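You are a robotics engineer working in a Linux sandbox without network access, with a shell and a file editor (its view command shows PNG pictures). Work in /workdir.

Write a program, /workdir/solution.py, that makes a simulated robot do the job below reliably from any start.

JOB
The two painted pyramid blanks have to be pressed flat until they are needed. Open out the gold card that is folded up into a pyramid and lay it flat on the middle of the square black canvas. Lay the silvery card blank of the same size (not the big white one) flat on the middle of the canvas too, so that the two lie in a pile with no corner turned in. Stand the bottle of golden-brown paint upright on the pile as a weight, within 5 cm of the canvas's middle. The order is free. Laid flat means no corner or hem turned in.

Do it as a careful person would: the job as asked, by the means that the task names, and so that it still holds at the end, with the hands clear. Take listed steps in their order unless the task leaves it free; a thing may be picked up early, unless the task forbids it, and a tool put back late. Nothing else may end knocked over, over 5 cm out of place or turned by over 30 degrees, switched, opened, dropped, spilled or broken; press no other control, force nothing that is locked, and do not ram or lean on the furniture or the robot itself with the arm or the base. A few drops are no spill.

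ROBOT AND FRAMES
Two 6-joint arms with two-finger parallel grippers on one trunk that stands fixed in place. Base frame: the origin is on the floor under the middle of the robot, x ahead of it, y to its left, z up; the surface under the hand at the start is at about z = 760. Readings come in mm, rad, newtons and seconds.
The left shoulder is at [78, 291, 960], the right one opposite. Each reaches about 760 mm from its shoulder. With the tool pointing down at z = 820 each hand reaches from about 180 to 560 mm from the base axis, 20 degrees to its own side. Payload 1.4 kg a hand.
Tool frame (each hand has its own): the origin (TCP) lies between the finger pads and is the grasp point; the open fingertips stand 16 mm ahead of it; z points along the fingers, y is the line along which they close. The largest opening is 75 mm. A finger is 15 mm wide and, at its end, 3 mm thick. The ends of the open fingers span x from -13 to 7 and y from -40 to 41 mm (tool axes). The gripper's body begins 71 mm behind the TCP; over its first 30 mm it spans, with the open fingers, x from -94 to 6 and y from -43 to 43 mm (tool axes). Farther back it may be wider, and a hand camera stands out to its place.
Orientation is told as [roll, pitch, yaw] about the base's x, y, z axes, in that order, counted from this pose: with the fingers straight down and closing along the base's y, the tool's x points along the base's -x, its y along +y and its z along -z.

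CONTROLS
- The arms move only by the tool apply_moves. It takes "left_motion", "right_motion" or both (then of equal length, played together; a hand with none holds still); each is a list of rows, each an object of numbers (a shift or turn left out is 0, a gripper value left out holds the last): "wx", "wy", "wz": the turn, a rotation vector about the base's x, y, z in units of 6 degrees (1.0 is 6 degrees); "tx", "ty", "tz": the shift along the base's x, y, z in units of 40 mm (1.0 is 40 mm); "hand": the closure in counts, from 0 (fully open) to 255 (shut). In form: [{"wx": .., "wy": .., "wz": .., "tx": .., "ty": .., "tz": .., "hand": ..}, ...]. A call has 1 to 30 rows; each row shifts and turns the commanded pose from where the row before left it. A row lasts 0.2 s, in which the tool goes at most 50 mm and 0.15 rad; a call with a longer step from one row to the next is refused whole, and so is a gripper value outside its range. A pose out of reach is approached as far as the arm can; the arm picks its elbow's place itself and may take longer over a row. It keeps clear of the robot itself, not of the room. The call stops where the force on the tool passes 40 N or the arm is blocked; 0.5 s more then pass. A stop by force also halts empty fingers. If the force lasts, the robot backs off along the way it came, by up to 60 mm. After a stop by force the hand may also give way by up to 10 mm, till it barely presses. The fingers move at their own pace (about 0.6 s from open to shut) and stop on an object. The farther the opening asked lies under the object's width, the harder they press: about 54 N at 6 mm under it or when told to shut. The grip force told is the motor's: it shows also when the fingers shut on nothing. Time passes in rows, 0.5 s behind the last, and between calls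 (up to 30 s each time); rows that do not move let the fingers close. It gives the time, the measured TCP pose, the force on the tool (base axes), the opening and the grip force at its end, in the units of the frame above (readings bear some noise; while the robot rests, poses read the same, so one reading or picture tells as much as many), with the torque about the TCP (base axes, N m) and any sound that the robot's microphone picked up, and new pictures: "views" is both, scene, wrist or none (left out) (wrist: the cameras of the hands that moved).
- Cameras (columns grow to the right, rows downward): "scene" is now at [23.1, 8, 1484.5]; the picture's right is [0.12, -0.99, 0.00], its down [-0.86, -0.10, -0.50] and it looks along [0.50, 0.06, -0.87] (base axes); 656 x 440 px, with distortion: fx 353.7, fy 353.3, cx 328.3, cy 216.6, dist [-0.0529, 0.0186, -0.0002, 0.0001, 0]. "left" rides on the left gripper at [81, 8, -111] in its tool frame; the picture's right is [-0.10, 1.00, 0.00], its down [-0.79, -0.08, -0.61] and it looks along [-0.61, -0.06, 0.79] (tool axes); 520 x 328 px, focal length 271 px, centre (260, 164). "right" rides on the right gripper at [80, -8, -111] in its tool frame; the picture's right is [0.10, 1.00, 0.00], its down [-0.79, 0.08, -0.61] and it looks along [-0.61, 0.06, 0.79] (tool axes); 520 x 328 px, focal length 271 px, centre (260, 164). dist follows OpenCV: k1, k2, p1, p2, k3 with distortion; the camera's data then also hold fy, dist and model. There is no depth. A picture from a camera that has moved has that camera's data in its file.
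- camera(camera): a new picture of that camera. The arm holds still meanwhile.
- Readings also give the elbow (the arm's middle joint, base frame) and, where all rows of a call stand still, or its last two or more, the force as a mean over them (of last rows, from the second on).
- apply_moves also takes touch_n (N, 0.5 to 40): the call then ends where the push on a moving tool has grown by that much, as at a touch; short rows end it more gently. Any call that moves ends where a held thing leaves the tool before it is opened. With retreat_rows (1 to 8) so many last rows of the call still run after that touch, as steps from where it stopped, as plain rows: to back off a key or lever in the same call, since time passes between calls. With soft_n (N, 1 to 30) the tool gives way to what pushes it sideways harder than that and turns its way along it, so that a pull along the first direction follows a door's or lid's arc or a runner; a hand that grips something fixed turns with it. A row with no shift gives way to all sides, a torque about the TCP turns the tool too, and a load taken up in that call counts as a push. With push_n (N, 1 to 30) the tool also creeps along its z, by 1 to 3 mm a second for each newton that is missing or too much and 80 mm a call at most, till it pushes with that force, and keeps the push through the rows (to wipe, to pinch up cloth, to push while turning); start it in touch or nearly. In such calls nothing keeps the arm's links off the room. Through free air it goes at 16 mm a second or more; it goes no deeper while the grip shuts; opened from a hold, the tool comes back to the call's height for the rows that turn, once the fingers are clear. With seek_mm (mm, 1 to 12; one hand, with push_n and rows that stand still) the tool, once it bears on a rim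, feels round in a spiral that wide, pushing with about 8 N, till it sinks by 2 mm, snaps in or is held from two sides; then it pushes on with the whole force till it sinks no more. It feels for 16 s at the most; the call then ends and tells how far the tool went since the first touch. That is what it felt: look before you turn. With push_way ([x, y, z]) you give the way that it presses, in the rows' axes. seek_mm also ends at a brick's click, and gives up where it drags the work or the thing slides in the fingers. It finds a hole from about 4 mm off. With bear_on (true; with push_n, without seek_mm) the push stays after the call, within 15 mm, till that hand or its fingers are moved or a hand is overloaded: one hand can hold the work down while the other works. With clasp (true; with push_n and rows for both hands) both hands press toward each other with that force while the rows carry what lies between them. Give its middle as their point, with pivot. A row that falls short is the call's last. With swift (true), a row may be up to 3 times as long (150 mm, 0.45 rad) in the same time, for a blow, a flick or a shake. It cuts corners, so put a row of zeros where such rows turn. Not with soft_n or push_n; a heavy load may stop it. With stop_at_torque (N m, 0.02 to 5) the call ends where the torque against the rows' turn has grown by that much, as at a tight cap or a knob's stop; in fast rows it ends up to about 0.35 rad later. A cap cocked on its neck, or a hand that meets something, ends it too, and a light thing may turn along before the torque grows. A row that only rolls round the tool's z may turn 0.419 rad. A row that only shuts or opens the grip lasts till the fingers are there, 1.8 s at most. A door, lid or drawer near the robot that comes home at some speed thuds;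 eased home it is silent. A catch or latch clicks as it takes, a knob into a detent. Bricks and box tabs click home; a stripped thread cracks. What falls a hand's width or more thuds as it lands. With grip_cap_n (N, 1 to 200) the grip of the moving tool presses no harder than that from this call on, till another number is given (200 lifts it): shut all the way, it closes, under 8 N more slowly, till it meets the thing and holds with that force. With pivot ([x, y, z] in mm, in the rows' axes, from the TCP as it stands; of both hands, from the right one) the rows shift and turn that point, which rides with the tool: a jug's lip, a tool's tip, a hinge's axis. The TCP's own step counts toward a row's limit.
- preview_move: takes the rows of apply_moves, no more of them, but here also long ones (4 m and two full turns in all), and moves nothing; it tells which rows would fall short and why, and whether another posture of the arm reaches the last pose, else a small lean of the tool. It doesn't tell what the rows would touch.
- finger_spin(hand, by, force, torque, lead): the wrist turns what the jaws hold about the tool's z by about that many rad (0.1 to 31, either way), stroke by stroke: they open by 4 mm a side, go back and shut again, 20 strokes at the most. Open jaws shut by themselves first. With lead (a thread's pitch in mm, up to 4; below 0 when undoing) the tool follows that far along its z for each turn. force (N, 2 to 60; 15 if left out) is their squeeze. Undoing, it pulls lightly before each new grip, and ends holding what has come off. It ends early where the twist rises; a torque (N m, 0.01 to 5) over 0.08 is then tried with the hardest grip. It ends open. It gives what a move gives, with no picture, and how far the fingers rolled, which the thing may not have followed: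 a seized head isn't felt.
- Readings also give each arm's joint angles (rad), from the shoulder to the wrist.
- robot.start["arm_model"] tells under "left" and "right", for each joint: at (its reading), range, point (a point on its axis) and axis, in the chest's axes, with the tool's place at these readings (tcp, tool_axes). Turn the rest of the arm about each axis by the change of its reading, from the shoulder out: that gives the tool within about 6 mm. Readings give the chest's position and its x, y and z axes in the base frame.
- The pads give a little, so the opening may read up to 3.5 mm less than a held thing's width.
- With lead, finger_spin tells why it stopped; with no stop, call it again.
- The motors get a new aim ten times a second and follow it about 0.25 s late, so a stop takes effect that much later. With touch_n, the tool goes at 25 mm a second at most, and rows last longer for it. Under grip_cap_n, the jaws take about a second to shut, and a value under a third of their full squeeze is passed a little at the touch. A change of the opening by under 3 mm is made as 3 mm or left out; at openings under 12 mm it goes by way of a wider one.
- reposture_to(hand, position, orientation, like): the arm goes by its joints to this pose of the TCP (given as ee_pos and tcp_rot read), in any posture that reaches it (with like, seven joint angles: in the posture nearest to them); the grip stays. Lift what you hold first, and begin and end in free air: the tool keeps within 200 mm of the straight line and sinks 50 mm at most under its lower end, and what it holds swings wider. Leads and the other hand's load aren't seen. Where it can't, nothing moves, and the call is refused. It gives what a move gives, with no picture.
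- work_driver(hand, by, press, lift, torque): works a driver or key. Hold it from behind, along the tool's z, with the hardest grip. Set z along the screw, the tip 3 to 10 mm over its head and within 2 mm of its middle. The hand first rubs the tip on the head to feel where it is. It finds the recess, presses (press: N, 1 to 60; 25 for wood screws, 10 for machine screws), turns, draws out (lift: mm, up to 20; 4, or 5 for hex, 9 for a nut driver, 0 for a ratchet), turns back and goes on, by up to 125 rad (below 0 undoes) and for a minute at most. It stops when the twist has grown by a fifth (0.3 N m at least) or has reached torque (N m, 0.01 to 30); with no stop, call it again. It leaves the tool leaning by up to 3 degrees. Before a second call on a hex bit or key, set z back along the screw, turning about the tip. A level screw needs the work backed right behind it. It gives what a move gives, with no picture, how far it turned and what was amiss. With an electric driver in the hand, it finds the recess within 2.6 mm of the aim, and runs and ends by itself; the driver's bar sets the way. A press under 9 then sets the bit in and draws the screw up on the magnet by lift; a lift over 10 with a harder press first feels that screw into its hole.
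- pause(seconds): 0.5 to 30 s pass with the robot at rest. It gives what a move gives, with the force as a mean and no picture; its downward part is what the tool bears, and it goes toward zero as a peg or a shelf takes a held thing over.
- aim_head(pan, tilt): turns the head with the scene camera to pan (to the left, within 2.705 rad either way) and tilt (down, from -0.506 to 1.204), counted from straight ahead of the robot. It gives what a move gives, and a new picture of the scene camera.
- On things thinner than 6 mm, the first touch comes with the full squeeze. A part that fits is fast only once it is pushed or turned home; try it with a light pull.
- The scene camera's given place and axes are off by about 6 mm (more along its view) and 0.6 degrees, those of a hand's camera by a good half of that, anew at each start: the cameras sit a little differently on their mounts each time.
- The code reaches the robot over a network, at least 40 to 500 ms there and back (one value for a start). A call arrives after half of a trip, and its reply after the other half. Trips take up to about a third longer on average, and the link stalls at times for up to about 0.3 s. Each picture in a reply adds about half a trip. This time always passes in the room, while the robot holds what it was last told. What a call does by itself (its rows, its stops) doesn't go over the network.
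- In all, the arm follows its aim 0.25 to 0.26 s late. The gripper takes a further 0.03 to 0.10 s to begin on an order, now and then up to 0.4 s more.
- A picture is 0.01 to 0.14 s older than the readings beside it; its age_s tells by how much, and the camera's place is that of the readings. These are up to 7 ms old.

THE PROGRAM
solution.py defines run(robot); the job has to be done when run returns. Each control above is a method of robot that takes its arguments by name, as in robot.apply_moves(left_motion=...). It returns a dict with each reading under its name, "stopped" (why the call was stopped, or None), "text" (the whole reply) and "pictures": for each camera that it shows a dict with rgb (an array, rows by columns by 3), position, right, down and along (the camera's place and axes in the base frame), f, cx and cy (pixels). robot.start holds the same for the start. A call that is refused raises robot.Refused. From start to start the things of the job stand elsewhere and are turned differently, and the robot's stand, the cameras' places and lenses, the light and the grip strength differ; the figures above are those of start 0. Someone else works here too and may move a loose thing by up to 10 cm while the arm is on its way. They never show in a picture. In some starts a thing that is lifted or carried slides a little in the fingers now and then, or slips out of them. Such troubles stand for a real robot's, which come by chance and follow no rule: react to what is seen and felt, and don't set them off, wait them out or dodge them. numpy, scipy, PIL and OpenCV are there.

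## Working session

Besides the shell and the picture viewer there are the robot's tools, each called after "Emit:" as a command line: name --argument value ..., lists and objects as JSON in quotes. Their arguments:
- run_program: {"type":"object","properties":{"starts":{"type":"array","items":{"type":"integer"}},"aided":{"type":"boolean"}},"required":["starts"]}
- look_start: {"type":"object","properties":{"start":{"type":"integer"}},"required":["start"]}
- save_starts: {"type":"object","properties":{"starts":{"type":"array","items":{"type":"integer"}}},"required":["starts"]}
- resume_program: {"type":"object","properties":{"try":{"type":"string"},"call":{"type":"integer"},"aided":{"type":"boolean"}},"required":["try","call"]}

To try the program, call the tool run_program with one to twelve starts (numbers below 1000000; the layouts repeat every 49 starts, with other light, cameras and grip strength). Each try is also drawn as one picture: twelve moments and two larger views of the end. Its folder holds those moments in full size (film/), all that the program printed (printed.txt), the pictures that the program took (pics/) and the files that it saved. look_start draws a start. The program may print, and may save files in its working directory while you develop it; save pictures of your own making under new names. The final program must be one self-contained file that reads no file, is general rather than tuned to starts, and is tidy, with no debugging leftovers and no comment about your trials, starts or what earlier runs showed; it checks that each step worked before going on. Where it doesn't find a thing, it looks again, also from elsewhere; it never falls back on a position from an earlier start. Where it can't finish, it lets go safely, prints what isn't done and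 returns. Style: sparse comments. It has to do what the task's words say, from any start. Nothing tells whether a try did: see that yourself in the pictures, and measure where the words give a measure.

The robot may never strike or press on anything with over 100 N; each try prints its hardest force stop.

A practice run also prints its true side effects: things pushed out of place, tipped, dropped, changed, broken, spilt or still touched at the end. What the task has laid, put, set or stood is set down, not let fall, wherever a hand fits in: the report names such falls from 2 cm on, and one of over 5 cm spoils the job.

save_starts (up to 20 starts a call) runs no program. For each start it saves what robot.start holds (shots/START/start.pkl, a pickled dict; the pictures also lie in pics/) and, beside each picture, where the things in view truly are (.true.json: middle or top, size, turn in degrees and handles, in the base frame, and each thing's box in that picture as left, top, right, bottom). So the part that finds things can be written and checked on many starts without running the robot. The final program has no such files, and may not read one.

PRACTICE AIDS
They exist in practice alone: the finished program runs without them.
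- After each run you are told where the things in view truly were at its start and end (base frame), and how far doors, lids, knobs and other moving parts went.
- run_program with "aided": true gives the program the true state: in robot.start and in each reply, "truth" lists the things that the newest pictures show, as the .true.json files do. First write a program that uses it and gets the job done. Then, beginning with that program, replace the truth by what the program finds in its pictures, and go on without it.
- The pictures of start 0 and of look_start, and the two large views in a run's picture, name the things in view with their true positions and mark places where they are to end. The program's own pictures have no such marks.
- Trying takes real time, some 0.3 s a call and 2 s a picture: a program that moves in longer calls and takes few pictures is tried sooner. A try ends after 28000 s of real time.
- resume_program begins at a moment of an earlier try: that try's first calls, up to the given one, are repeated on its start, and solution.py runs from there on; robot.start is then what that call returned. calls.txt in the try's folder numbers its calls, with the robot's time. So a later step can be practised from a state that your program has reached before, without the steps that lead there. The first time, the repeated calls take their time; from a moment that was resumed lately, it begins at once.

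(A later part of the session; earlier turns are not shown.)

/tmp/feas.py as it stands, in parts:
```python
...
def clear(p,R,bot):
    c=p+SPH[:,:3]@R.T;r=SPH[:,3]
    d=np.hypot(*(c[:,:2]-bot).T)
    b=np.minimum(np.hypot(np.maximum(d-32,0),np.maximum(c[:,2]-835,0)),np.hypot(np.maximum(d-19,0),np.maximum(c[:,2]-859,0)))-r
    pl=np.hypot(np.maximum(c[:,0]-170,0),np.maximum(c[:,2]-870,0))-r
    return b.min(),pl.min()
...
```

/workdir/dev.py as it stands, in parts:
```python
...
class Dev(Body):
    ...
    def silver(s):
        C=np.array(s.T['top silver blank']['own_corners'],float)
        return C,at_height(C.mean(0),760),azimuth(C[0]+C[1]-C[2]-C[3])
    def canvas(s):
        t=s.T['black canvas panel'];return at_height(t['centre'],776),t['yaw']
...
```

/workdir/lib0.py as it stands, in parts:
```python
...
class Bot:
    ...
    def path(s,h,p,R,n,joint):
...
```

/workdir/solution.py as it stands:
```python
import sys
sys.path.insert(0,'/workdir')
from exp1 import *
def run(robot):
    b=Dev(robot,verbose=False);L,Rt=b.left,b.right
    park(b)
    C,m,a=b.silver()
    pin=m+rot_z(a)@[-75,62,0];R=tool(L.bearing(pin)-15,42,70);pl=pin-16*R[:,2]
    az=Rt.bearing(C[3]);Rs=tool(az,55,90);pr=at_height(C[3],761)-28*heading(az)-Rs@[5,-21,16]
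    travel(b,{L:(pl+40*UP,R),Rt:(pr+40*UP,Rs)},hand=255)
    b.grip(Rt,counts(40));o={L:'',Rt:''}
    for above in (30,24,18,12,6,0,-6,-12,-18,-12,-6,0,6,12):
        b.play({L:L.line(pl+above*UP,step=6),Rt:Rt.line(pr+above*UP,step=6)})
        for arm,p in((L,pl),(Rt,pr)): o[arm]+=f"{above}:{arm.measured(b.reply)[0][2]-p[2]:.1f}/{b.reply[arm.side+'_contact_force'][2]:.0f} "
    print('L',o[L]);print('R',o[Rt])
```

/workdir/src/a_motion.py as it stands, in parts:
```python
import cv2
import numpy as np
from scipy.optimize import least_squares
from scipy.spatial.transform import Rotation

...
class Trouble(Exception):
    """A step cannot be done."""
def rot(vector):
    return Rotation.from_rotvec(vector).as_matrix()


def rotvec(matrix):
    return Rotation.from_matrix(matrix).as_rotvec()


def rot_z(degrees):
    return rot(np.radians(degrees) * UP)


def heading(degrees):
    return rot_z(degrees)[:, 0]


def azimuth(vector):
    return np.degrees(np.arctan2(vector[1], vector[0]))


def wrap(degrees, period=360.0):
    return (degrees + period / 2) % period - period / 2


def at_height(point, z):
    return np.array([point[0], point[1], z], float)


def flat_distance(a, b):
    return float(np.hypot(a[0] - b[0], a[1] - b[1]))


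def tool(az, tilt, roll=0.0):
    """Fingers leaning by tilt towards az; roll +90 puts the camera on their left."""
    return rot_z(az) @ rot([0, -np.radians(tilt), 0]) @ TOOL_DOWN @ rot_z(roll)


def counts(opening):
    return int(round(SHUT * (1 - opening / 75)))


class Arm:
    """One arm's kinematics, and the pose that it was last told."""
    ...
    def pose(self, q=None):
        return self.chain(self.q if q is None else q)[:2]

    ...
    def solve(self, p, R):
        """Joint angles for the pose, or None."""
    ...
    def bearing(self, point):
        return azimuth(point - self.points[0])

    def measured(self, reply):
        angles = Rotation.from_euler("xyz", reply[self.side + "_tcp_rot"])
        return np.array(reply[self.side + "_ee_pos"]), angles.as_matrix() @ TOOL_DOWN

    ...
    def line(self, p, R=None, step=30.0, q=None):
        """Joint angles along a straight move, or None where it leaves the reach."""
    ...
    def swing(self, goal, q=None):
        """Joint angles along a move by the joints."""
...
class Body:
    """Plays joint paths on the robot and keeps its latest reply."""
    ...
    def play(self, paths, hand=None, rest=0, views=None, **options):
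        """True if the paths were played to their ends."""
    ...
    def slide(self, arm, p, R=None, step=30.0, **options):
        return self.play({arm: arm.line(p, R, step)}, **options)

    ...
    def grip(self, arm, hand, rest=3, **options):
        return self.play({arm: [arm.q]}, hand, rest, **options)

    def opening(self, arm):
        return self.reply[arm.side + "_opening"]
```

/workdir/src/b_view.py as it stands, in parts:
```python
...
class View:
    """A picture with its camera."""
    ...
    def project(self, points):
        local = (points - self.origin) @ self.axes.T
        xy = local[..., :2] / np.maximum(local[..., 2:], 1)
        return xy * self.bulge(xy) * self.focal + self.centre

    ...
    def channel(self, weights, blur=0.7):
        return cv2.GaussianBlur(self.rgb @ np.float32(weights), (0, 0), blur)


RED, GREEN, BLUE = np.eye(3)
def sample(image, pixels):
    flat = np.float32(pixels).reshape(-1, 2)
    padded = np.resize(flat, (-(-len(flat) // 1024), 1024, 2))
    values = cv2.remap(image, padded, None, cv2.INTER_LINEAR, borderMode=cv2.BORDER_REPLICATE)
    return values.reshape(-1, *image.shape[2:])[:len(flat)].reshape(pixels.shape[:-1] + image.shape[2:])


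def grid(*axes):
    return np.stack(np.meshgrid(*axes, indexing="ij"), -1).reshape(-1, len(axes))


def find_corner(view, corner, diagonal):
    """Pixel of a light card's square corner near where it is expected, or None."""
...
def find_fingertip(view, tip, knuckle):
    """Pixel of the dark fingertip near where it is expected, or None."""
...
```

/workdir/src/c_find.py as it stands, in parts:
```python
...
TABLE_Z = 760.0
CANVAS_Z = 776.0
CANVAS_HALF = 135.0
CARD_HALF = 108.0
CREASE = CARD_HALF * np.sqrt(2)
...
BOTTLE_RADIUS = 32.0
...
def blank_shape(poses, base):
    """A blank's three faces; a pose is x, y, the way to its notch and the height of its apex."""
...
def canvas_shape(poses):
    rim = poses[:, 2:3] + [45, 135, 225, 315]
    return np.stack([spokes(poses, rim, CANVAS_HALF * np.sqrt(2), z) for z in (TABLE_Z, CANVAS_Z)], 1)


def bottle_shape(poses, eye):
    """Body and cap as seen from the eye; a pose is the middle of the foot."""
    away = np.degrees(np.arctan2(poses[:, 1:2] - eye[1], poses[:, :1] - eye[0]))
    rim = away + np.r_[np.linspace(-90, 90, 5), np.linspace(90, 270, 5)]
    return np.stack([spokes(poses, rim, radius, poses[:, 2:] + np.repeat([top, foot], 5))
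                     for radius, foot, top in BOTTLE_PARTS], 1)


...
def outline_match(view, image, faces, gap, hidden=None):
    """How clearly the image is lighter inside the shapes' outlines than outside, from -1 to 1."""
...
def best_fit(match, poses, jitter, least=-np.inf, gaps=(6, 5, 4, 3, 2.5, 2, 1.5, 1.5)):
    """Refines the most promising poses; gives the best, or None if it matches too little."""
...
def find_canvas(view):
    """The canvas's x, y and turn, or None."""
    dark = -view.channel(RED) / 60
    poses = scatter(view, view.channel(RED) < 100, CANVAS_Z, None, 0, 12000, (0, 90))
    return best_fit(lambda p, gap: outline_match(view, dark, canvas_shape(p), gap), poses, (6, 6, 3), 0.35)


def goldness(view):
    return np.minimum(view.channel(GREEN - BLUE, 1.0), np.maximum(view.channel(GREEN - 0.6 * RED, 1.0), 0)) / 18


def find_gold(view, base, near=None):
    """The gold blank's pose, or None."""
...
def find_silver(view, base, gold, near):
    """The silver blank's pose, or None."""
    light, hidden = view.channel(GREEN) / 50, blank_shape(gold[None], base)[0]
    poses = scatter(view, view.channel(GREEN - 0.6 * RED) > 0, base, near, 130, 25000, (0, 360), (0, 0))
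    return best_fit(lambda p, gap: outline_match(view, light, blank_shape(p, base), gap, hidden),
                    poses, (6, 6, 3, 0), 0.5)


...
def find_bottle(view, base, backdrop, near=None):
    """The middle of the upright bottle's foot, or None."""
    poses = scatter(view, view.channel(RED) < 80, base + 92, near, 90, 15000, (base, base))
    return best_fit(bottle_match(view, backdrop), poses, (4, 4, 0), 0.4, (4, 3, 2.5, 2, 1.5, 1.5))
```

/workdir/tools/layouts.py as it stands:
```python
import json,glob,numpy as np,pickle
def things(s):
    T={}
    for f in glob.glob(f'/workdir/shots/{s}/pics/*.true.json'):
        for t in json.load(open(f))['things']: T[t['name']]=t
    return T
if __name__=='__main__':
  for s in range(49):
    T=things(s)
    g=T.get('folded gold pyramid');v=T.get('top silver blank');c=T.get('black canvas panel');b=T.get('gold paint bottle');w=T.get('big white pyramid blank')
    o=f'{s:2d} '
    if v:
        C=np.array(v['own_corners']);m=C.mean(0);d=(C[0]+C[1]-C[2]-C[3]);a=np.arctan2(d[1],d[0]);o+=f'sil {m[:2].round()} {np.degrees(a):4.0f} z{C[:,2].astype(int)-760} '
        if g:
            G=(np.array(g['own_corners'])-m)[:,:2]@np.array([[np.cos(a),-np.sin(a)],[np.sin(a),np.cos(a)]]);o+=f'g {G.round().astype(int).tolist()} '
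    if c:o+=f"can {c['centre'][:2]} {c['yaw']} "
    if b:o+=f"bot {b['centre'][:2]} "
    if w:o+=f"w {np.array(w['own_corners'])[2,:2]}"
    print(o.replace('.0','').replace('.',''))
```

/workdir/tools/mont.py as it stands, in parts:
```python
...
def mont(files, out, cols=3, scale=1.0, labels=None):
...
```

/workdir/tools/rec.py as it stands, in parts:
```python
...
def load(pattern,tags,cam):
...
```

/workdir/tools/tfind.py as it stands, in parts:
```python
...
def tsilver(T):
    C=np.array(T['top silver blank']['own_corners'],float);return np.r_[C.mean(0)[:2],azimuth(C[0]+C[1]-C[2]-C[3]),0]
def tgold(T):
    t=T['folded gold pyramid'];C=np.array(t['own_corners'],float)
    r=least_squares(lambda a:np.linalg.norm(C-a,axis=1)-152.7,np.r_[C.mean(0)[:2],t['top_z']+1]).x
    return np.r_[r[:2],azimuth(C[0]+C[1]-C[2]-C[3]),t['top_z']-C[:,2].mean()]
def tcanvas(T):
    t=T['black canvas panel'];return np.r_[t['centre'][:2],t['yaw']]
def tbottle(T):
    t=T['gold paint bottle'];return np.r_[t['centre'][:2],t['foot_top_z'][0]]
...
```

```bash
cd /workdir
python - <<'E'
s=open('src/c_find.py').read()
s=s.replace("poses, (4, 4, 0), 0.4, (4, 3","poses, (4, 4, 0), 0.55, (4, 3")
s+='''

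def seen_shift(view, image, faces, pivot, least):
    """How far the pivot of a shape shows from where it is expected in a hand's picture, or None."""
    def match(moves, gap):
        turned = (faces - pivot).reshape(-1, 3) @ rot(np.radians(moves[:, 3:])).swapaxes(1, 2)
        moved = (turned + pivot + moves[:, None, :3]).reshape(-1, *faces.shape)
        return outline_match(view, image, moved, gap) - 0.05 * ((moves / spread) ** 2).mean(1)

    spread = np.array([20, 20, 10, 3, 3, 4])
    moves = np.random.default_rng(2).normal(size=(15000, 6)) * spread
    move = best_fit(match, moves, (6, 6, 5, 2, 2, 2), least, (14, 11, 8, 6, 5, 4, 3, 2.5, 2))
    return None if move is None else move[:3]


class Scene:
    """What a picture of the head's camera shows; a thing that is not found is None."""

    def __init__(self, picture):
        self.view = view = View(picture)
        self.canvas, self.gold, self.silver = find_canvas(view), find_gold(view, TABLE_Z + 3), None
        self.bottle = find_bottle(view, TABLE_Z, RED - GREEN)
        if self.canvas is None or self.gold is None:
            return
        self.middle = at_height(self.canvas, CANVAS_Z)
        self.base = self.surface(self.gold) + 3
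        if self.base > CANVAS_Z:
            self.gold = find_gold(view, self.base, self.gold)
        if self.gold is not None:
            self.silver = find_silver(view, self.base, self.gold, self.gold)
        if self.bottle is None or self.surface(self.bottle) > TABLE_Z:
            self.bottle = find_bottle(view, CANVAS_Z + 3, RED, self.middle)

    def missing(self):
        things = {"canvas": self.canvas, "gold card": self.gold, "silver card": self.silver, "bottle": self.bottle}
        return [name for name, pose in things.items() if pose is None]

    def on_canvas(self, points):
        """How far inside the canvas's rim the points lie; negative outside."""
        local = (points[..., :2] - self.canvas[:2]) @ rot_z(self.canvas[2])[:2, :2]
        return CANVAS_HALF - abs(local).max(-1)

    def surface(self, point):
        return CANVAS_Z if self.on_canvas(point) > 0 else TABLE_Z

    def on_silver(self, x, y):
        """A point of the silver blank, with x towards its notch."""
        point = at_height(self.silver, 0) + rot_z(self.silver[2]) @ [x, y, 0]
        return at_height(point, self.surface(point) + 1)

    @cached_property
    def free_map(self):
        view = self.view
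        busy = np.zeros(view.rgb.shape[:2], np.uint8)
        for weights in (GREEN, RED / 2):
            busy |= cv2.morphologyEx(view.channel(weights, 1.0), cv2.MORPH_GRADIENT, np.ones((3, 3))) > 22
        for faces in (canvas_shape(self.canvas[None]), bottle_shape(self.bottle[None], view.origin),
                      blank_shape(np.array([self.gold, self.silver]), self.base)):
            for face in np.int32(view.project(faces).round()).reshape(-1, faces.shape[2], 2):
                cv2.fillConvexPoly(busy, face, 0)
                cv2.polylines(busy, [face], True, 0, 11)
        spots = grid(np.arange(0, 1100, 5.0), np.arange(-800, 800, 5.0), [TABLE_Z]).reshape(220, 320, 3)
        taken = (sample(np.float32(busy), view.project(spots)) > 0.5) & (spots[..., 0] > 250)
        return 5 * cv2.distanceTransform(np.uint8(~taken), cv2.DIST_L2, 5)

    def free_space(self, points):
        """Distance over the table to the nearest thing that is no part of the job."""
        return sample(self.free_map, (points[..., 1::-1] + [800, 0]) / 5)
'''
open('src/c_find.py','w').write(s)
s=open('src/a_motion.py').read()
s=s.replace("import cv2\nimport numpy as np\nfrom scipy.optimize import least_squares\n","from functools import cached_property\n\nimport cv2\nimport numpy as np\nfrom scipy.optimize import least_squares  #dev\n")
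open('src/a_motion.py','w').write(s)
E
cat > src/d_plan.py <<'E'
from c_find import *

HAND_BALLS = np.array([[0, 0, 0], [-15, 0, -35], [-44, 0, -86], [-44, 0, -140], [-44, 0, -175], [88, 0, -120],
                       [35, 0, -115]], float)
HAND_RADII = np.array([14, 28, 60, 40, 42, 30, 20], float)
STAND_FRONT, STAND_TOP = 170.0, 870.0
CLUTTER_TOP = TABLE_Z + 100
SCOOP_TILT = 55.0
CARRY_Z = TABLE_Z + 42


def beside_or_above(aside, balls, top):
    return (np.hypot(np.maximum(aside, 0), np.maximum(balls[..., 2] - top, 0)) - HAND_RADII).min(-1)


def hand_gaps(scene, balls):
    """A hand's distances from the robot's stand, the bottle and the other things."""
    to_bottle = np.linalg.norm(balls[..., :2] - scene.bottle[:2], axis=-1) - BOTTLE_RADIUS
    return (beside_or_above(balls[..., 0] - STAND_FRONT, balls, STAND_TOP),
            beside_or_above(to_bottle, balls, scene.bottle[2] + 100),
            beside_or_above(scene.free_space(balls), balls, CLUTTER_TOP))


def shortfall(gaps, wanted):
    return np.maximum(wanted - gaps, 0)


def choose_stance(scene, arm, points, options, ahead=16.0):
    """The clearest of the options (az, tilt, roll) with which the hand reaches all points; earlier ones are liked."""
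    def cost(index):
        R = tool(*options[index])
        stand, _, clutter = hand_gaps(scene, np.array(points)[:, None] + (HAND_BALLS - [0, 0, ahead]) @ R.T)
        return 5 * shortfall(stand.min(), 25) + shortfall(clutter.min(), 10) / 2 + index / len(options) * 10

    for index in sorted(range(len(options)), key=cost):
        R = tool(*options[index])
        q = arm.solve(points[0] - ahead * R[:, 2], R)
        if q is not None and all(arm.line(point - ahead * R[:, 2], q=q) for point in points[1:]):
            return R
    raise Trouble("a place is out of reach")


def to_points(plane, z=0.0):
    return np.stack(np.broadcast_arrays(plane.real, plane.imag, z), -1)


def blank_rim():
    """Points round a blank and their outward normals, from the held corner, with its crease along the real axis."""
    corners = (np.array([-1 - 1j, 1 - 1j, 0, 1 + 1j, -1 + 1j]) + 1 + 1j) * CARD_HALF * np.exp(-0.25j * np.pi)
    edges = list(zip(corners, np.roll(corners, -1)))
    runs = [np.linspace(a, b, round(abs(b - a) / 21.7), endpoint=False) for a, b in edges]
    rim = np.concatenate(runs)
    normal = -1j * (np.roll(rim, -1) - np.roll(rim, 1))
    return rim, normal / abs(normal)


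class Carry:
    """A way to draw the silver blank onto the canvas by a corner, so that no low edge runs against the canvas's side."""

    SHARES = np.linspace(0, 1, 31)
    BLEND = np.maximum(1 - abs(5 * SHARES - np.arange(6)[:, None]), 0)
    RIM, NORMAL = blank_rim()

    def __init__(self, scene, arm, corner, crease, az):
        self.scene, self.shoulder = scene, complex(*arm.points[0][:2])
        self.start = complex(*(corner + CREASE * heading(crease))[:2])
        self.crease, self.az = crease, az
        random = np.random.default_rng(3)
        final = random.uniform(30, 135, (4000, 1)) - crease
        turns = final * np.linspace(0.2, 1, 5) ** random.uniform(0.5, 4, (4000, 1))
        turns[:, :4] += random.normal(size=(4000, 1)) * [15, 20, 20, 10]
        shifts = (random.normal(size=(4000, 2, 1)) * [20, 30, 30, 20]).reshape(4000, 8)
        plan = best_fit(self.merit, np.c_[turns, shifts], np.full(13, 9), gaps=range(8))
        corners, turns = self.course(plan[None])
        self.corners, self.turns = to_points(corners[0], CARRY_Z), turns[0]
        self.bottle_gap = self.gaps(corners, turns)[1].min()
        self.report = {k: round(float(v[0]), 1) for k, v in self.parts(plan[None]).items()}  #dev

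    def course(self, plans):
        turns = plans[:, :5] @ self.BLEND[1:]
        centres = self.start + self.SHARES * (complex(*self.scene.canvas[:2]) - self.start)
        centres = centres + (plans[:, 5:9] + 1j * plans[:, 9:]) @ self.BLEND[1:5]
        return centres - CREASE * np.exp(1j * np.radians(self.crease + turns)), turns

    def gaps(self, corners, turns):
        ways = np.exp(1j * np.radians(self.az + turns))
        hands = np.c_[corners[:, :1] - 45 * ways[:, :1], corners[:, ::2], corners[:, -1:] - 30 * ways[:, -1:]]
        ways = np.c_[ways[:, :1], ways[:, ::2], ways[:, -1:]]
        x, y, z = (HAND_BALLS @ tool(0, SCOOP_TILT, 90).T).T
        return hand_gaps(self.scene, to_points(hands[..., None] + ways[..., None] * (x + 1j * y), CARRY_Z - 8 + z))

    def parts(self, plans):
        scene = self.scene
        corners, turns = self.course(plans)
        ways = np.exp(1j * np.radians(self.crease + turns))[..., None]
        rim = corners[..., None] + ways * self.RIM
        depth = scene.on_canvas(to_points(rim))
        leading = (np.diff(rim, axis=1) * np.conj(ways[:, 1:] * self.NORMAL)).real > 0
        climbing = (depth[:, 1:] > 0) & (depth[:, :-1] <= 0) & leading & (abs(self.RIM) > 70)
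        slant = (np.maximum(np.roll(depth, 1, -1), np.roll(depth, -1, -1)) - depth)[:, 1:] / 21.7
        swept = to_points(rim[:, ::3, ::2])
        stand, bottle, clutter = self.gaps(corners, turns)
        reach = abs(corners - self.shoulder)
        aside = wrap(self.az + turns - np.degrees(np.angle(corners - self.shoulder)))
        strain = (shortfall(aside, np.interp(reach, (220, 300, 350), (32, 10, -20)))
                  + shortfall(np.interp(reach, (220, 300, 450, 620, 710), (135, 102, 76, 40, 5)), aside))
        return {"snag": 60 * (climbing * shortfall(slant, 0.45) ** 2).sum((1, 2)),
                "way": abs(np.diff(rim[..., ::8], axis=1)).mean(2).sum(1) / 20 + abs(np.diff(turns)).sum(1) / 15,
                "askew": abs(wrap(self.crease + turns[:, -1] - 35 - scene.canvas[2], 90)) / 10,
                "brush": shortfall(scene.free_space(swept).min(2), 15).mean(1),
                "stand": 2 * shortfall(stand, 15).max(1),
                "bottle": np.minimum(shortfall(bottle, 25).max(1), 15),
                "clutter": shortfall(clutter, 10).max(1) / 10,
                "strain": 3 * strain.max(1)}

    def merit(self, plans, _):
        return -sum(self.parts(plans).values())
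E
cat > tools/tplan.py <<'E'
import sys,time,pickle;sys.path[:0]=['/workdir/tools','/workdir/src']
from tfind import *
from d_plan import *
from layouts import things
ims=[]
for s in map(int,sys.argv[1:]) if len(sys.argv)>1 else range(49):
    T=things(s);st=pickle.load(open(f'/workdir/shots/{s}/start.pkl','rb'));arm=Arm(st,'right')
    sc=Scene.__new__(Scene);sc.canvas=tcanvas(T);sc.silver=tsilver(T);sc.gold=tgold(T)
    sc.bottle=tbottle(T) if 'gold paint bottle' in T else np.array([700,-250,760.])
    m=np.ones((220,320),np.uint8)
    W=at_height(sc.silver,0)+(np.array([[361,334,0],[656,286,0],[698,545,0],[425,594,0]])-[694,134,0])@rot_z(sc.silver[2]+15).T
    cv2.fillConvexPoly(m,np.int32((W[:,1::-1]+[800,0])/5),0);sc.free_map=5*cv2.distanceTransform(m,2,5)
    c=sc.on_silver(-108,-108)
    for room in range(0,130,10):
        c2=c+room*heading(sc.silver[2]-10);az=arm.bearing(c2)
        if sc.on_canvas(c2-np.outer(np.arange(0,61,10),heading(az))).max()<-16:break
    t=time.time();P=Carry(sc,arm,c2,sc.silver[2]+45,az)
    print(s,'room',room,f'off {az-sc.silver[2]-45:.0f} bgap {P.bottle_gap:.0f}',(P.turns[::6]+P.crease).round().astype(int).tolist(),{k:v for k,v in P.report.items() if v>0.5 and k not in('way','askew')})
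    im=np.full((380,400,3),255,np.uint8);px=lambda p:np.int32(np.c_[200-(p[:,1]-50)/2,380-(p[:,0]-150)/2])
    cv2.fillConvexPoly(im,px(canvas_shape(sc.canvas[None])[0,0]),(190,190,190));cv2.polylines(im,[px(W)],True,(0,160,0));cv2.circle(im,px(sc.bottle[None])[0],16,(0,100,200),-1)
    for i in range(0,31,6):
        cv2.polylines(im,[px(to_points(complex(*P.corners[i,:2])+np.exp(1j*np.radians(P.crease+P.turns[i]))*P.RIM))],True,(255-8*i,0,8*i))
    cv2.polylines(im,[px(P.corners)],False,(0,0,0),2);ims.append(im)
if len(ims)<20: mont(ims,'/workdir/view/a.png',4,0.9,sys.argv[1:])
print(time.time()-t)
E
python tools/tplan.py
```

```text
0 room 0 off 5 bgap 27 [30, 31, 38, 64, 91, 110] {}
1 room 20 off 3 bgap 133 [30, 19, 19, 28, 51, 73] {'snag': 2.2}
2 room 10 off 8 bgap 123 [30, 18, 23, 50, 68, 92] {'snag': 4.4, 'brush': 0.7}
3 room 10 off 0 bgap 150 [30, 31, 32, 55, 67, 80] {}
4 room 0 off 4 bgap 16 [30, 34, 52, 70, 90, 113] {'bottle': 9.1}
5 room 60 off 0 bgap 47 [31, 19, 18, 26, 43, 65] {}
6 room 0 off -3 bgap 46 [30, 25, 25, 57, 72, 99] {}
7 room 0 off 4 bgap 178 [30, 29, 26, 59, 78, 112] {}
8 room 0 off 8 bgap 81 [30, 29, 29, 67, 84, 111] {}
9 room 0 off 1 bgap 204 [30, 34, 43, 50, 66, 77] {}
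10 room 0 off 5 bgap 229 [30, 33, 36, 52, 74, 107] {}
11 room 0 off -29 bgap 108 [75, 76, 76, 76, 75, 75] {}
12 room 0 off 4 bgap 24 [30, 31, 25, 55, 80, 101] {'snag': 1.5, 'bottle': 1.2}
13 room 30 off 2 bgap 150 [30, 19, 20, 36, 56, 71] {'snag': 0.8}
14 room 30 off 3 bgap 193 [30, 34, 35, 45, 56, 71] {}
15 room 30 off 3 bgap 171 [30, 31, 37, 51, 75, 102] {}
16 room 0 off 5 bgap 194 [30, 25, 25, 40, 66, 78] {}
17 room 20 off 7 bgap -43 [30, 16, 20, 37, 55, 70] {'snag': 3.0, 'bottle': 15.0}
18 room 20 off -1 bgap 85 [30, 34, 41, 49, 63, 77] {}
19 room 60 off 6 bgap 149 [31, 35, 39, 44, 56, 74] {}
20 room 50 off -1 bgap 72 [30, 26, 24, 44, 60, 82] {}
21 room 0 off 8 bgap 186 [30, 35, 43, 56, 68, 76] {}
22 room 10 off 7 bgap -33 [30, 37, 43, 54, 73, 90] {'bottle': 15.0}
23 room 0 off 4 bgap -41 [30, 26, 35, 60, 89, 98] {'brush': 1.6, 'bottle': 15.0}
24 room 0 off 4 bgap 29 [30, 34, 53, 74, 91, 106] {}
25 room 40 off 6 bgap 161 [30, 39, 49, 64, 78, 100] {}
26 room 0 off 9 bgap 33 [30, 40, 50, 67, 83, 107] {}
27 room 30 off 3 bgap 163 [30, 21, 20, 38, 55, 71] {}
28 room 0 off 5 bgap 193 [30, 32, 43, 57, 74, 94] {}
29 room 20 off 7 bgap 213 [30, 30, 49, 55, 65, 84] {'brush': 1.9}
30 room 0 off -3 bgap 58 [30, 29, 45, 59, 71, 91] {}
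31 room 0 off 4 bgap -48 [30, 32, 31, 49, 81, 108] {'brush': 8.6, 'bottle': 15.0}
32 room 0 off 5 bgap 95 [30, 32, 33, 49, 63, 76] {}
33 room 20 off 2 bgap -7 [30, 32, 37, 57, 75, 91] {'bottle': 15.0}
34 room 50 off 1 bgap 81 [30, 22, 26, 38, 50, 68] {}
35 room 40 off 6 bgap 54 [30, 32, 32, 35, 52, 72] {}
36 room 0 off -3 bgap 135 [30, 19, 20, 39, 70, 100] {'snag': 0.7}
37 room 0 off 5 bgap 195 [30, 33, 44, 57, 78, 92] {}
38 room 70 off -0 bgap -14 [30, 39, 51, 61, 71, 86] {'bottle': 15.0}
39 room 0 off 4 bgap 29 [30, 25, 26, 40, 80, 95] {'snag': 0.8}
40 room 70 off -2 bgap 8 [30, 35, 41, 56, 71, 88] {'bottle': 15.0}
41 room 70 off -0 bgap 25 [30, 40, 50, 62, 77, 92] {}
42 room 40 off 2 bgap 34 [30, 37, 43, 50, 63, 74] {}
43 room 20 off 2 bgap 94 [30, 32, 36, 56, 69, 84] {}
44 room 40 off 2 bgap 36 [30, 21, 21, 37, 51, 69] {}
45 room 0 off 1 bgap 87 [30, 32, 43, 55, 71, 92] {}
46 room 50 off 1 bgap 59 [30, 25, 25, 42, 53, 70] {}
47 room 10 off 3 bgap 107 [30, 31, 33, 39, 70, 92] {}
48 room 0 off -39 bgap 142 [75, 82, 87, 90, 98, 110] {}
1.5143160820007324
```

```bash
cd /workdir; cat > src/e_job.py <<'E'
from d_plan import *

TRAVEL_Z = 945.0
SCOOP_OPENING = 30.0
CAP_Z = 93.0
TRACE = lambda *words: None  #dev


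class Job:
    def __init__(self, robot):
        self.robot, self.body = robot, Body(robot)
        self.left, self.right = self.body.left, self.body.right
        self.mount = {}

    # Moving and feeling

    def must(self, done):
        if not done:
            raise Trouble("a move was stopped")

    def travel(self, goals, **options):
        """Goes up, over and down to the poses."""
        paths = {}
        for arm, (p, R) in goals.items():
            path, here = [arm.q], arm.pose()[0]
            for back in (0, 25, 50):
                if arm.pose(path[-1])[0][2] < TRAVEL_Z - 10:
                    path += arm.line(at_height(here - back * heading(arm.bearing(here)), TRAVEL_Z), step=25) or []
            q = arm.solve(at_height(p, max(p[2], TRAVEL_Z)), R)
            if q is None:
                raise Trouble("a place is out of reach")
            path += arm.swing(q, path[-1])
            descent = arm.line(p, q=q)
            paths[arm] = descent and path + descent
        self.must(self.body.play(paths, **options))

    def rest_pose(self, arm, back=0):
        side = 1 if arm is self.left else -1
        return np.array([260 - back, side * 470, 1050]), tool(side * 35, 15)

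    def height(self, arm):
        return arm.measured(self.body.reply)[0][2]

    def touch_down(self, arm, press, **options):
        """Lowers the hand till it stops sinking, and leaves it told to go deeper by press."""
        lag = np.inf
        for _ in range(10):
            before = self.height(arm)
            self.body.shift(arm, -7 * UP, step=7.5)
            level = self.height(arm)
            held = level - arm.pose()[0][2] - lag
            if before - level < 2.5 and held > 6:
                break
            lag = min(lag, level - arm.pose()[0][2])
        else:
            raise Trouble("no surface is felt")
        self.body.shift(arm, (held - press) * UP, step=5, rest=1, **options)
        for _ in range(3):
            if self.height(arm) > level + 0.8:
                self.body.shift(arm, -2 * UP, rest=1, **options)
        TRACE("touch", arm.side, "tip z", round(level + 16 * arm.pose()[1][2, 2]), "lag", round(lag), "held", round(held), "now", round(self.height(arm) - level, 1))  #dev
        return level

    # Looking

    def survey(self):
        for back, pan, tilt in ((0, 0.0, 0.95), (60, -0.2, 0.85), (60, 0.2, 1.05)):
            self.travel({arm: self.rest_pose(arm, back) for arm in (self.left, self.right)})
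            self.robot.aim_head(pan=pan, tilt=tilt)
            scene = self.look()
            if not scene.missing():
                return scene
        raise Trouble("not found: " + ", ".join(scene.missing()))

    def look(self):
        return Scene(self.robot.camera(camera="scene")["pictures"]["scene"])

    def hand_view(self, arm):
        return View(self.body.reply["pictures"][arm.side], arm.measured(self.body.reply)[1] @ self.mount.get(arm, 0 * UP))

    def lower_finger(self, arm, behind=0.0):
        """The point of the lower finger's tip that the hand's camera sees."""
        p, R = arm.measured(self.body.reply)
        return p + R @ [5, -np.sign(R[2, 1]) * (self.body.opening(arm) / 2 + 1.5), 16 - behind]

    def learn_mount(self, arm):
        """Finds how the hand's camera sits from where the lower fingertip shows."""
        view, tip = View(self.body.reply["pictures"][arm.side]), self.lower_finger(arm)
        pixel = find_fingertip(view, tip, self.lower_finger(arm, 40))
        if pixel is not None:
            ray = view.ray(pixel)
            seen = view.origin + ray * np.linalg.norm(tip - view.origin) / np.linalg.norm(ray)
            self.mount[arm] = (tip - seen) @ arm.measured(self.body.reply)[1]
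        TRACE("mount", np.round(self.mount.get(arm, 0), 1))  #dev

    # The silver blank, with the pyramid riding on it

    def approach(self, corner, crease):
        return crease + np.clip(wrap(self.right.bearing(corner) - crease), -18, 18)

    def finger_stance(self, scene, arm, points, tilts, turns):
        inward = -1 if arm is self.left else 1
        options = [(arm.bearing(points[0]) + turn, tilt, roll) for tilt in tilts for turn in turns for roll in (90,)]
        return choose_stance(scene, arm, points, options)

    def fetch_cards(self, scene):
        corner, crease = scene.on_silver(-CARD_HALF, -CARD_HALF), scene.silver[2] + 45
        for room in np.outer(np.arange(0, 121, 10), heading(crease - 55)):
            az = self.approach(corner + room, crease)
            if scene.on_canvas(corner + room - np.outer(np.arange(0, 71, 10), heading(az))).max() < -16:
                break
        carry = Carry(scene, self.right, corner + room, crease, az)
        TRACE("room", room.round(), "az", round(az), "bottle gap", round(carry.bottle_gap), (carry.turns[::6] + crease).round(), carry.report)  #dev
        if carry.bottle_gap < 20:
            return self.move_bottle_aside(scene, carry)
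        self.pin_silver(scene, room)
        if room.any():
            self.body.shift(self.right, 45 * UP)
        level = self.scoop_corner(corner + room, crease, az, not room.any())
        self.must(self.body.shift(self.left, 50 * UP))
        self.travel({self.left: self.rest_pose(self.left)})
        self.draw_silver(carry, level + 20)

    def pin_silver(self, scene, room):
        """Pins the blank with the left hand; if room is needed before its corner, both hands draw it back."""
        spots = {self.left: scene.on_silver(-70, 64)}
        if room.any():
            spots[self.right] = scene.on_silver(-66, -66)
        goals = {}
        for arm, spot in spots.items():
            over = spot + room + 60 * UP
            R = self.finger_stance(scene, arm, [spot + 60 * UP, spot, spot + room + 12 * heading(scene.silver[2]), over],
                                   (40, 46, 52, 58), (0,))
            goals[arm] = spot - 16 * R[:, 2] + 32 * UP, R
        self.travel(goals, hand=SHUT)
        for arm in spots:
            self.touch_down(arm, 8)
        if room.any():
            self.must(self.body.play({arm: arm.line(arm.pose()[0] + room, step=8) for arm in spots}))

    def scoop_corner(self, corner, crease, az, from_afar):
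        """Slides the right hand's lower finger under the corner and shuts; gives the hand's height on the table."""
        body, arm = self.body, self.right
        ahead, aside, R = heading(az), heading(az + 90), tool(az, SCOOP_TILT, 90)
        tip = R @ [5, -np.sign(R[2, 1]) * (SCOOP_OPENING / 2 + 1.5), 16]
        hover, options = corner - tip - 25 * ahead + 38 * UP, dict(hand=counts(SCOOP_OPENING), rest=2, views="wrist")
        if from_afar:
            self.travel({arm: (hover, R)}, **options)
        else:
            self.must(body.slide(arm, hover, R, **options))
        self.learn_mount(arm)
        view = self.hand_view(arm)
        pixel = find_corner(view, corner, crease)
        if pixel is None:
            raise Trouble("the silver card's corner is not where it was")
        TRACE("hover corner", (view.hit(pixel, corner[2] + 2) - corner).round())  #dev
        miss = view.hit(pixel, corner[2] + 2) - self.lower_finger(arm)
        for attempt in range(4):
            body.shift(arm, at_height(miss - 20 * ahead + 5 * aside, -8 if attempt == 0 else 0), step=8)
            level = self.touch_down(arm, 4, views="wrist")
            finger, close = self.lower_finger(arm), self.hand_view(arm)
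            corner = view.hit(pixel, finger[2] + 2)
            seen = find_corner(close, corner, crease)
            if seen is not None and flat_distance(close.hit(seen, corner[2]), corner) < 18:
                view, pixel, corner = close, seen, close.hit(seen, corner[2])
            miss = corner - finger
            TRACE("miss ahead %.1f aside %.1f" % (miss @ ahead, miss @ aside), view is close)  #dev
            if 7 < miss @ ahead < 32 and abs(miss @ aside + 5) < 3.5:
                break
            body.shift(arm, 22 * UP, step=10)
        self.must(body.shift(arm, (miss @ ahead + 10) * ahead, step=4))
        self.must(body.shift(arm, 13 * ahead + 6 * UP, step=4, views="wrist"))
        body.shift(arm, 4 * UP, hand=SHUT, rest=4, views="wrist")
        TRACE("grip", body.opening(arm))  #dev
        if not self.holds_card():
            raise Trouble("the silver card's corner was missed")
        return level

    def holds_card(self):
        return 0.4 < self.body.opening(self.right) < 6

    def draw_silver(self, carry, z):
        body, arm = self.body, self.right
        self.must(body.slide(arm, at_height(arm.pose()[0], z), step=8))
        p, R = arm.pose()
        path = [arm.q]
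        for corner, turn in zip(carry.corners, carry.turns):
            path += arm.line(p + corner - carry.corners[0], rot_z(turn) @ R, 16, path[-1]) or []
        self.must(body.play({arm: path}, rest=1))
        TRACE("carried", body.opening(arm))  #dev
        scene = self.look()
        if self.holds_card() and scene.silver is not None:
            miss = at_height(scene.canvas[:2] - scene.silver[:2], 0)
            if 8 < np.linalg.norm(miss) < 60:
                body.shift(arm, miss, step=8)
        body.shift(arm, -5 * UP, hand=counts(16), rest=3)
        body.shift(arm, -40 * heading(azimuth(arm.pose()[1][:, 2])), step=10)

    # The gold blank

    def press_gold(self, scene, behind, press, then=None):
        """Presses the gold blank's middle face down with the left hand, so far behind its apex."""
        body, arm = self.body, self.left
        apex = at_height(scene.gold, scene.base + scene.gold[3])
        spot = apex - behind * heading(scene.gold[2])
        points = [spot + 35 * UP, at_height(spot, CANVAS_Z - 10)]
        options = [(arm.bearing(spot) + turn, tilt, roll)
                   for tilt in (30, 40) for turn in (-20, -40, 0, 20) for roll in (-90, 90)]
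        R = choose_stance(scene, arm, points, options)
        self.travel({arm: (points[0] - 16 * R[:, 2], R)}, hand=SHUT, rest=2, views="wrist")
        view = self.hand_view(arm)
        shift = seen_shift(view, goldness(view), blank_shape(scene.gold[None], scene.base)[0], apex, 0.2)
        TRACE("gold shift", None if shift is None else shift.round(), round(MATCH[-1], 2))  #dev
        if shift is None or np.linalg.norm(shift) > 50:
            raise Trouble("the gold card is not where it was")
        self.must(body.shift(arm, at_height(shift, 0)))
        self.must(body.slide(arm, at_height(arm.pose()[0], CANVAS_Z + 26 - 16 * R[2, 2]), step=7))
        self.touch_down(arm, press)

    def centre_pile(self, scene, miss):
        self.press_gold(scene, 30, 7)
        self.body.shift(self.left, miss, step=6)

    # The bottle

    def take_bottle(self, scene, goal):
        """Grips the bottle's cap; gives the hand's orientation for setting it down at the goal."""
        body, arm = self.body, self.right
        cap, over = scene.bottle + CAP_Z * UP, goal + CAP_Z * UP
        for tilt in (30, 38, 46, 54, 62):
            try:
                R = choose_stance(scene, arm, [at_height(cap, TRAVEL_Z), cap + 20 * heading(arm.bearing(cap))],
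                                  [(arm.bearing(cap) + turn, tilt, 0) for turn in (0, 15, -15, 30, -30)], 0)
                break
            except Trouble:
                continue
        else:
            raise Trouble("the bottle is out of reach")
        final = choose_stance(scene, arm, [over, over + 40 * UP],
                              [(arm.bearing(over) + turn, tilt, 0) for turn in (15, 0, 30, 45, -15, 60, -30)], 0)
        self.travel({arm: (cap - 70 * R[:, 2], R)}, hand=0, rest=2, views="wrist")
        view = self.hand_view(arm)
        shift = seen_shift(view, -view.channel(RED - 0.5 * GREEN) / 40, bottle_shape(scene.bottle[None], view.origin)[0], cap, 0.3)
        TRACE("bottle tilt", tilt, "shift", None if shift is None else shift.round(), round(MATCH[-1], 2))  #dev
        if shift is None or np.linalg.norm(shift) > 50:
            raise Trouble("the bottle is not where it was")
        self.must(body.shift(arm, shift))
        self.must(body.shift(arm, 70 * R[:, 2], step=12, rest=2, views="wrist"))
        body.grip(arm, SHUT, rest=4, views="wrist")
        TRACE("cap", body.opening(arm))  #dev
        if not 30 < body.opening(arm) < 42:
            raise Trouble("the bottle's cap was missed")
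        return final, shift

    def move_bottle(self, scene, goal, top):
        body, arm = self.body, self.right
        final, shift = self.take_bottle(scene, goal)
        p, R = arm.pose()
        shares = np.linspace(0, 1, 21)
        feet = scene.bottle + shares[:, None] * (goal - scene.bottle)
        feet[:, 2] = np.interp(scene.on_canvas(feet), (-90, -55), (TABLE_Z, top)) + 16
        if scene.free_space(feet[2:]).min() < BOTTLE_RADIUS:
            feet[:, 2] = CLUTTER_TOP + 16
        path = [arm.q]
        for share, foot in zip(shares, feet):
            path += arm.line(p + foot - scene.bottle - share * at_height(shift, 0) / 2,
                             rot(share * rotvec(final @ R.T)) @ R, 16, path[-1]) or []
        self.must(body.play({arm: path}, views="both"))
        TRACE("bottle over", body.opening(arm))  #dev
        body.slide(arm, at_height(arm.pose()[0], p[2] + goal[2] - scene.bottle[2] + 22), step=8)
        self.touch_down(arm, 3, views="both")
        body.grip(arm, counts(48), rest=3)
        body.grip(arm, 0, rest=2)
        body.shift(arm, -60 * final[:, 2], step=12, views="both")

    def move_bottle_aside(self, scene, carry):
        spots = grid(np.arange(330, 720, 15.0), np.arange(-450, 0, 15.0), [TABLE_Z])
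        to_hand = np.linalg.norm(spots[:, None, :2] - carry.corners[:, :2], axis=-1).min(1)
        merit = (np.minimum(to_hand, 270) + 3 * np.minimum(scene.free_space(spots), 75)
                 + 3 * np.minimum(-scene.on_canvas(spots), 75) - 0.2 * np.linalg.norm(spots - scene.bottle, axis=1)
                 - 3 * shortfall(640, np.linalg.norm((spots - self.right.points[0])[:, :2], axis=1)))
        TRACE("aside to", spots[merit.argmax()])  #dev
        self.move_bottle(scene, spots[merit.argmax()], CANVAS_Z + 3)

    # The whole job

    def next_step(self):
        """Does what is due next; True if nothing is."""
        scene = self.survey()
        if scene.bottle[2] > TABLE_Z:
            return True
        if flat_distance(scene.silver, scene.middle) > 110:
            self.fetch_cards(scene)
        elif scene.gold[3] > 62:
            self.press_gold(scene, 18, 8)
        else:
            miss = scene.middle - at_height((scene.gold[:2] + scene.silver[:2]) / 2, CANVAS_Z)
            if np.linalg.norm(miss) > 22:
                self.centre_pile(scene, miss)
            else:
                self.press_gold(scene, 70, 5)
                self.move_bottle(scene, at_height((scene.gold[:2] + scene.middle[:2]) / 2, CANVAS_Z + 3), CANVAS_Z + 8)
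        return False

    def let_go(self):
        for arm in (self.left, self.right):
            self.body.grip(arm, counts(20 if self.body.opening(arm) < 10 else 75))
            if arm.pose()[0][2] < TRAVEL_Z - 20:
                self.body.shift(arm, -40 * arm.pose()[1][:, 2], step=12)


def run(robot):
    job = Job(robot)
    for _ in range(10):
        try:
            if job.next_step():
                return
        except Trouble as trouble:
            print("Trying again:", trouble)
            job.let_go()
E
cat > src/z_dev.py <<'E'
import pickle, copy, time
np.set_printoptions(suppress=True, linewidth=200)
REC, TRUTH, LOG = [], {}, open('log.txt', 'w')
def TRACE(*w):
    print(*w, file=LOG, flush=True)
    if VERBOSE: print(*w)
def _truth():
    T, o = TRUTH, ''
    try:
        c = np.array(T['black canvas panel']['centre'][:2]); o += f"can {c} "
        for k, n in (('sil', 'top silver blank'), ('gold', 'folded gold pyramid')):
            t = T[n]; C = np.array(t['own_corners'], float)
            m = least_squares(lambda a: np.linalg.norm(C - a, axis=1) - 152.7, np.r_[C.mean(0)[:2], t['top_z'] + 1]).x
            o += f"{k} {(m[:2] - c).round()} az {azimuth(C[0] + C[1] - C[2] - C[3]):.0f} top {t['top_z'] - 760:.0f} open {t['lies_open']} "
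        b = T['gold paint bottle']; o += f"bot {np.array(b['centre'][:2]) - c} z {b['foot_top_z'][0] - 760} tilt {b['tilt']}"
    except KeyError: pass
    return o.replace('. ', ' ').replace('.]', ']')
class Spy:
    def __init__(s, robot): s.robot, s.start, s.Refused, s.n = robot, robot.start, robot.Refused, 0
    def __getattr__(s, name):
        def call(**k):
            r = getattr(s.robot, name)(**k); s.n += 1
            for t in r.get('truth') or []: TRUTH[t['name']] = t
            if r.get('stopped') or 'out of reach' in r['text']: TRACE('  STOP call', s.n, r.get('stopped'), r['text'][:160] if not r.get('stopped') else '')
            if r.get('pictures') and name != 'aim_head':
                import sys
                f = sys._getframe(1); names = []
                while f: names.append(f.f_code.co_name); f = f.f_back
                tag = next(n for n in names if n not in ('play', 'slide', 'shift', 'grip', 'travel', 'look'))
                P = {c: {a: (cv2.imencode('.png', v)[1] if a == 'rgb' else v) for a, v in p.items()} for c, p in r['pictures'].items()}
                REC.append((tag, P, copy.deepcopy(TRUTH), {a: v for a, v in r.items() if a not in ('pictures', 'truth', 'text')}))
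                pickle.dump(REC, open('rec.pkl', 'wb'))
            SPY[0] = s.n
            return r
        return call
SPY = [0]
_look, _run = Job.look, run
def look(self):
    MATCH.clear(); s = _look(self); c = s.canvas if s.canvas is not None else np.zeros(3)
    f = lambda p: None if p is None else np.r_[p[:2] - c[:2], p[2:]].round().astype(int).tolist()
    TRACE(f'[{SPY[0]}] LOOK can', c.round(), 'sil', f(s.silver), 'gold', f(s.gold), 'bot', f(s.bottle), np.round(MATCH, 2))
    if TRUTH: TRACE('    TRUE', _truth())
    return s
Job.look = look
_print = print
def run(robot):
    global print
    def print(*w, **k):
        if not k and not VERBOSE: _print(*w, file=LOG, flush=True)
        _print(*w, **k)
    _run(Spy(robot))
VERBOSE = False
E
cat > build.py <<'E'
import sys,glob,re
final='final' in sys.argv
parts=[]
for f in sorted(glob.glob('/workdir/src/[a-y]_*.py'))+([] if final else ['/workdir/src/z_dev.py']):
    L=[l for l in open(f).read().split('\n') if not re.match(r'from [a-z]_\w+ import \*',l) and not (final and l.endswith('#dev'))]
    parts.append('\n'.join(L).strip('\n'))
s=parts[0]
for p in parts[1:]: s+='\n\n\n'+p
open('/workdir/solution.py','w').write(s+'\n')
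compile(s,'solution.py','exec')
E
cat > tools/logs.sh <<'E'
#!/bin/bash
# usage: logs.sh runprefix [grep pattern]
for d in /workdir/runs/$1*; do echo "== $(basename $d)"; grep -E "${2:-.}" $d/log.txt | cut -c1-${3:-220}; done
E
chmod +x tools/logs.sh; python build.py
```

```text
(no output)
```

Emit:
run_program --starts '[0]' --aided true

```text
start 0: the program ran to its end; ended at 252 s after 154 calls; force stops 0; side effects: none; picture: runs/021_start0/film.png
truly, at the start (base frame, mm): folded gold pyramid middle [726.0, 142.0, 792.0], its own corners [[603.0, 150.0, 767.0], [603.0, 141.0, 767.0], [789.0, 32.0, 762.0], [795.0, 248.0, 762.0]], 73% lying open; middle of the canvas top [343.0, 19.0, 775.0], turned -5.0 degrees; top silver blank middle [672.0, 139.0, 764.0], its own corners [[774.0, 1.0, 764.0], [828.0, 210.0, 761.0], [615.0, 263.0, 767.0], [558.0, 59.0, 766.0]], 100% lying open; gold paint bottle middle [597.0, -277.0, 807.0], turned 134.0 degrees; black canvas panel middle [343.0, 19.0, 768.0], turned -5.0 degrees; gold paint cap middle [597.0, -277.0, 849.0], turned 134.0 degrees; dial middle [290.0, -470.0, 808.0], turned to 0.0 degrees (shut 0.0, open 355.0); kitchen timer middle [290.0, -470.0, 777.0], turned 100.0 degrees
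truly, at the end (base frame, mm): folded gold pyramid middle [681.0, -80.0, 788.0], its own corners [[597.0, 13.0, 762.0], [584.0, 0.0, 764.0], [654.0, -204.0, 760.0], [804.0, -49.0, 760.0]], 76% lying open; middle of the canvas top [347.0, 22.0, 775.0], turned -3.0 degrees; top silver blank middle [629.0, -46.0, 761.0], its own corners [[600.0, -215.0, 761.0], [789.0, -109.0, 760.0], [679.0, 82.0, 763.0], [492.0, -19.0, 764.0]], 100% lying open; gold paint bottle middle [597.0, -277.0, 807.0], turned 134.0 degrees; small spray bottle trigger middle [320.0, -649.0, 940.0], turned to -0.0 degrees (shut 0.0, open 20.0); dial middle [290.0, -470.0, 808.0], turned to 0.0 degrees (shut 0.0, open 355.0); small spray bottle middle [310.0, -620.0, 872.0], turned 110.0 degrees; kitchen timer middle [290.0, -470.0, 777.0], turned 100.0 degrees; brush rinsing jar middle [450.0, -500.0, 807.0], turned 90.0 degrees; big white pyramid blank middle [564.0, 436.0, 761.0], its own corners [[426.0, 594.0, 762.0], [361.0, 334.0, 761.0], [656.0, 286.0, 764.0], [698.0, 545.0, 765.0]], 100% lying open; sponge middle [550.0, -610.0, 775.0]; gold paint cap middle [597.0, -277.0, 849.0], turned 134.0 degrees; dish of gold paint middle [590.0, -380.0, 774.0], turned 90.0 degrees
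truly, parts that move: dial turns from 0 (shut) to 355 (open) degrees: 0 at the start, 0 to 0 on the way, 0 at the end; small spray bottle trigger turns from 0 (shut) to 20 (open) degrees: -0 at the start, -0 to -0 on the way, -0 at the end
Trying again: a pose is out of reach
Trying again: the silver card's corner was missed
Trying again: a place is out of reach
Trying again: a place is out of reach
Trying again: a place is out of reach
Trying again: a place is out of reach
Trying again: a place is out of reach
Trying again: a place is out of reach
Trying again: a place is out of reach
```

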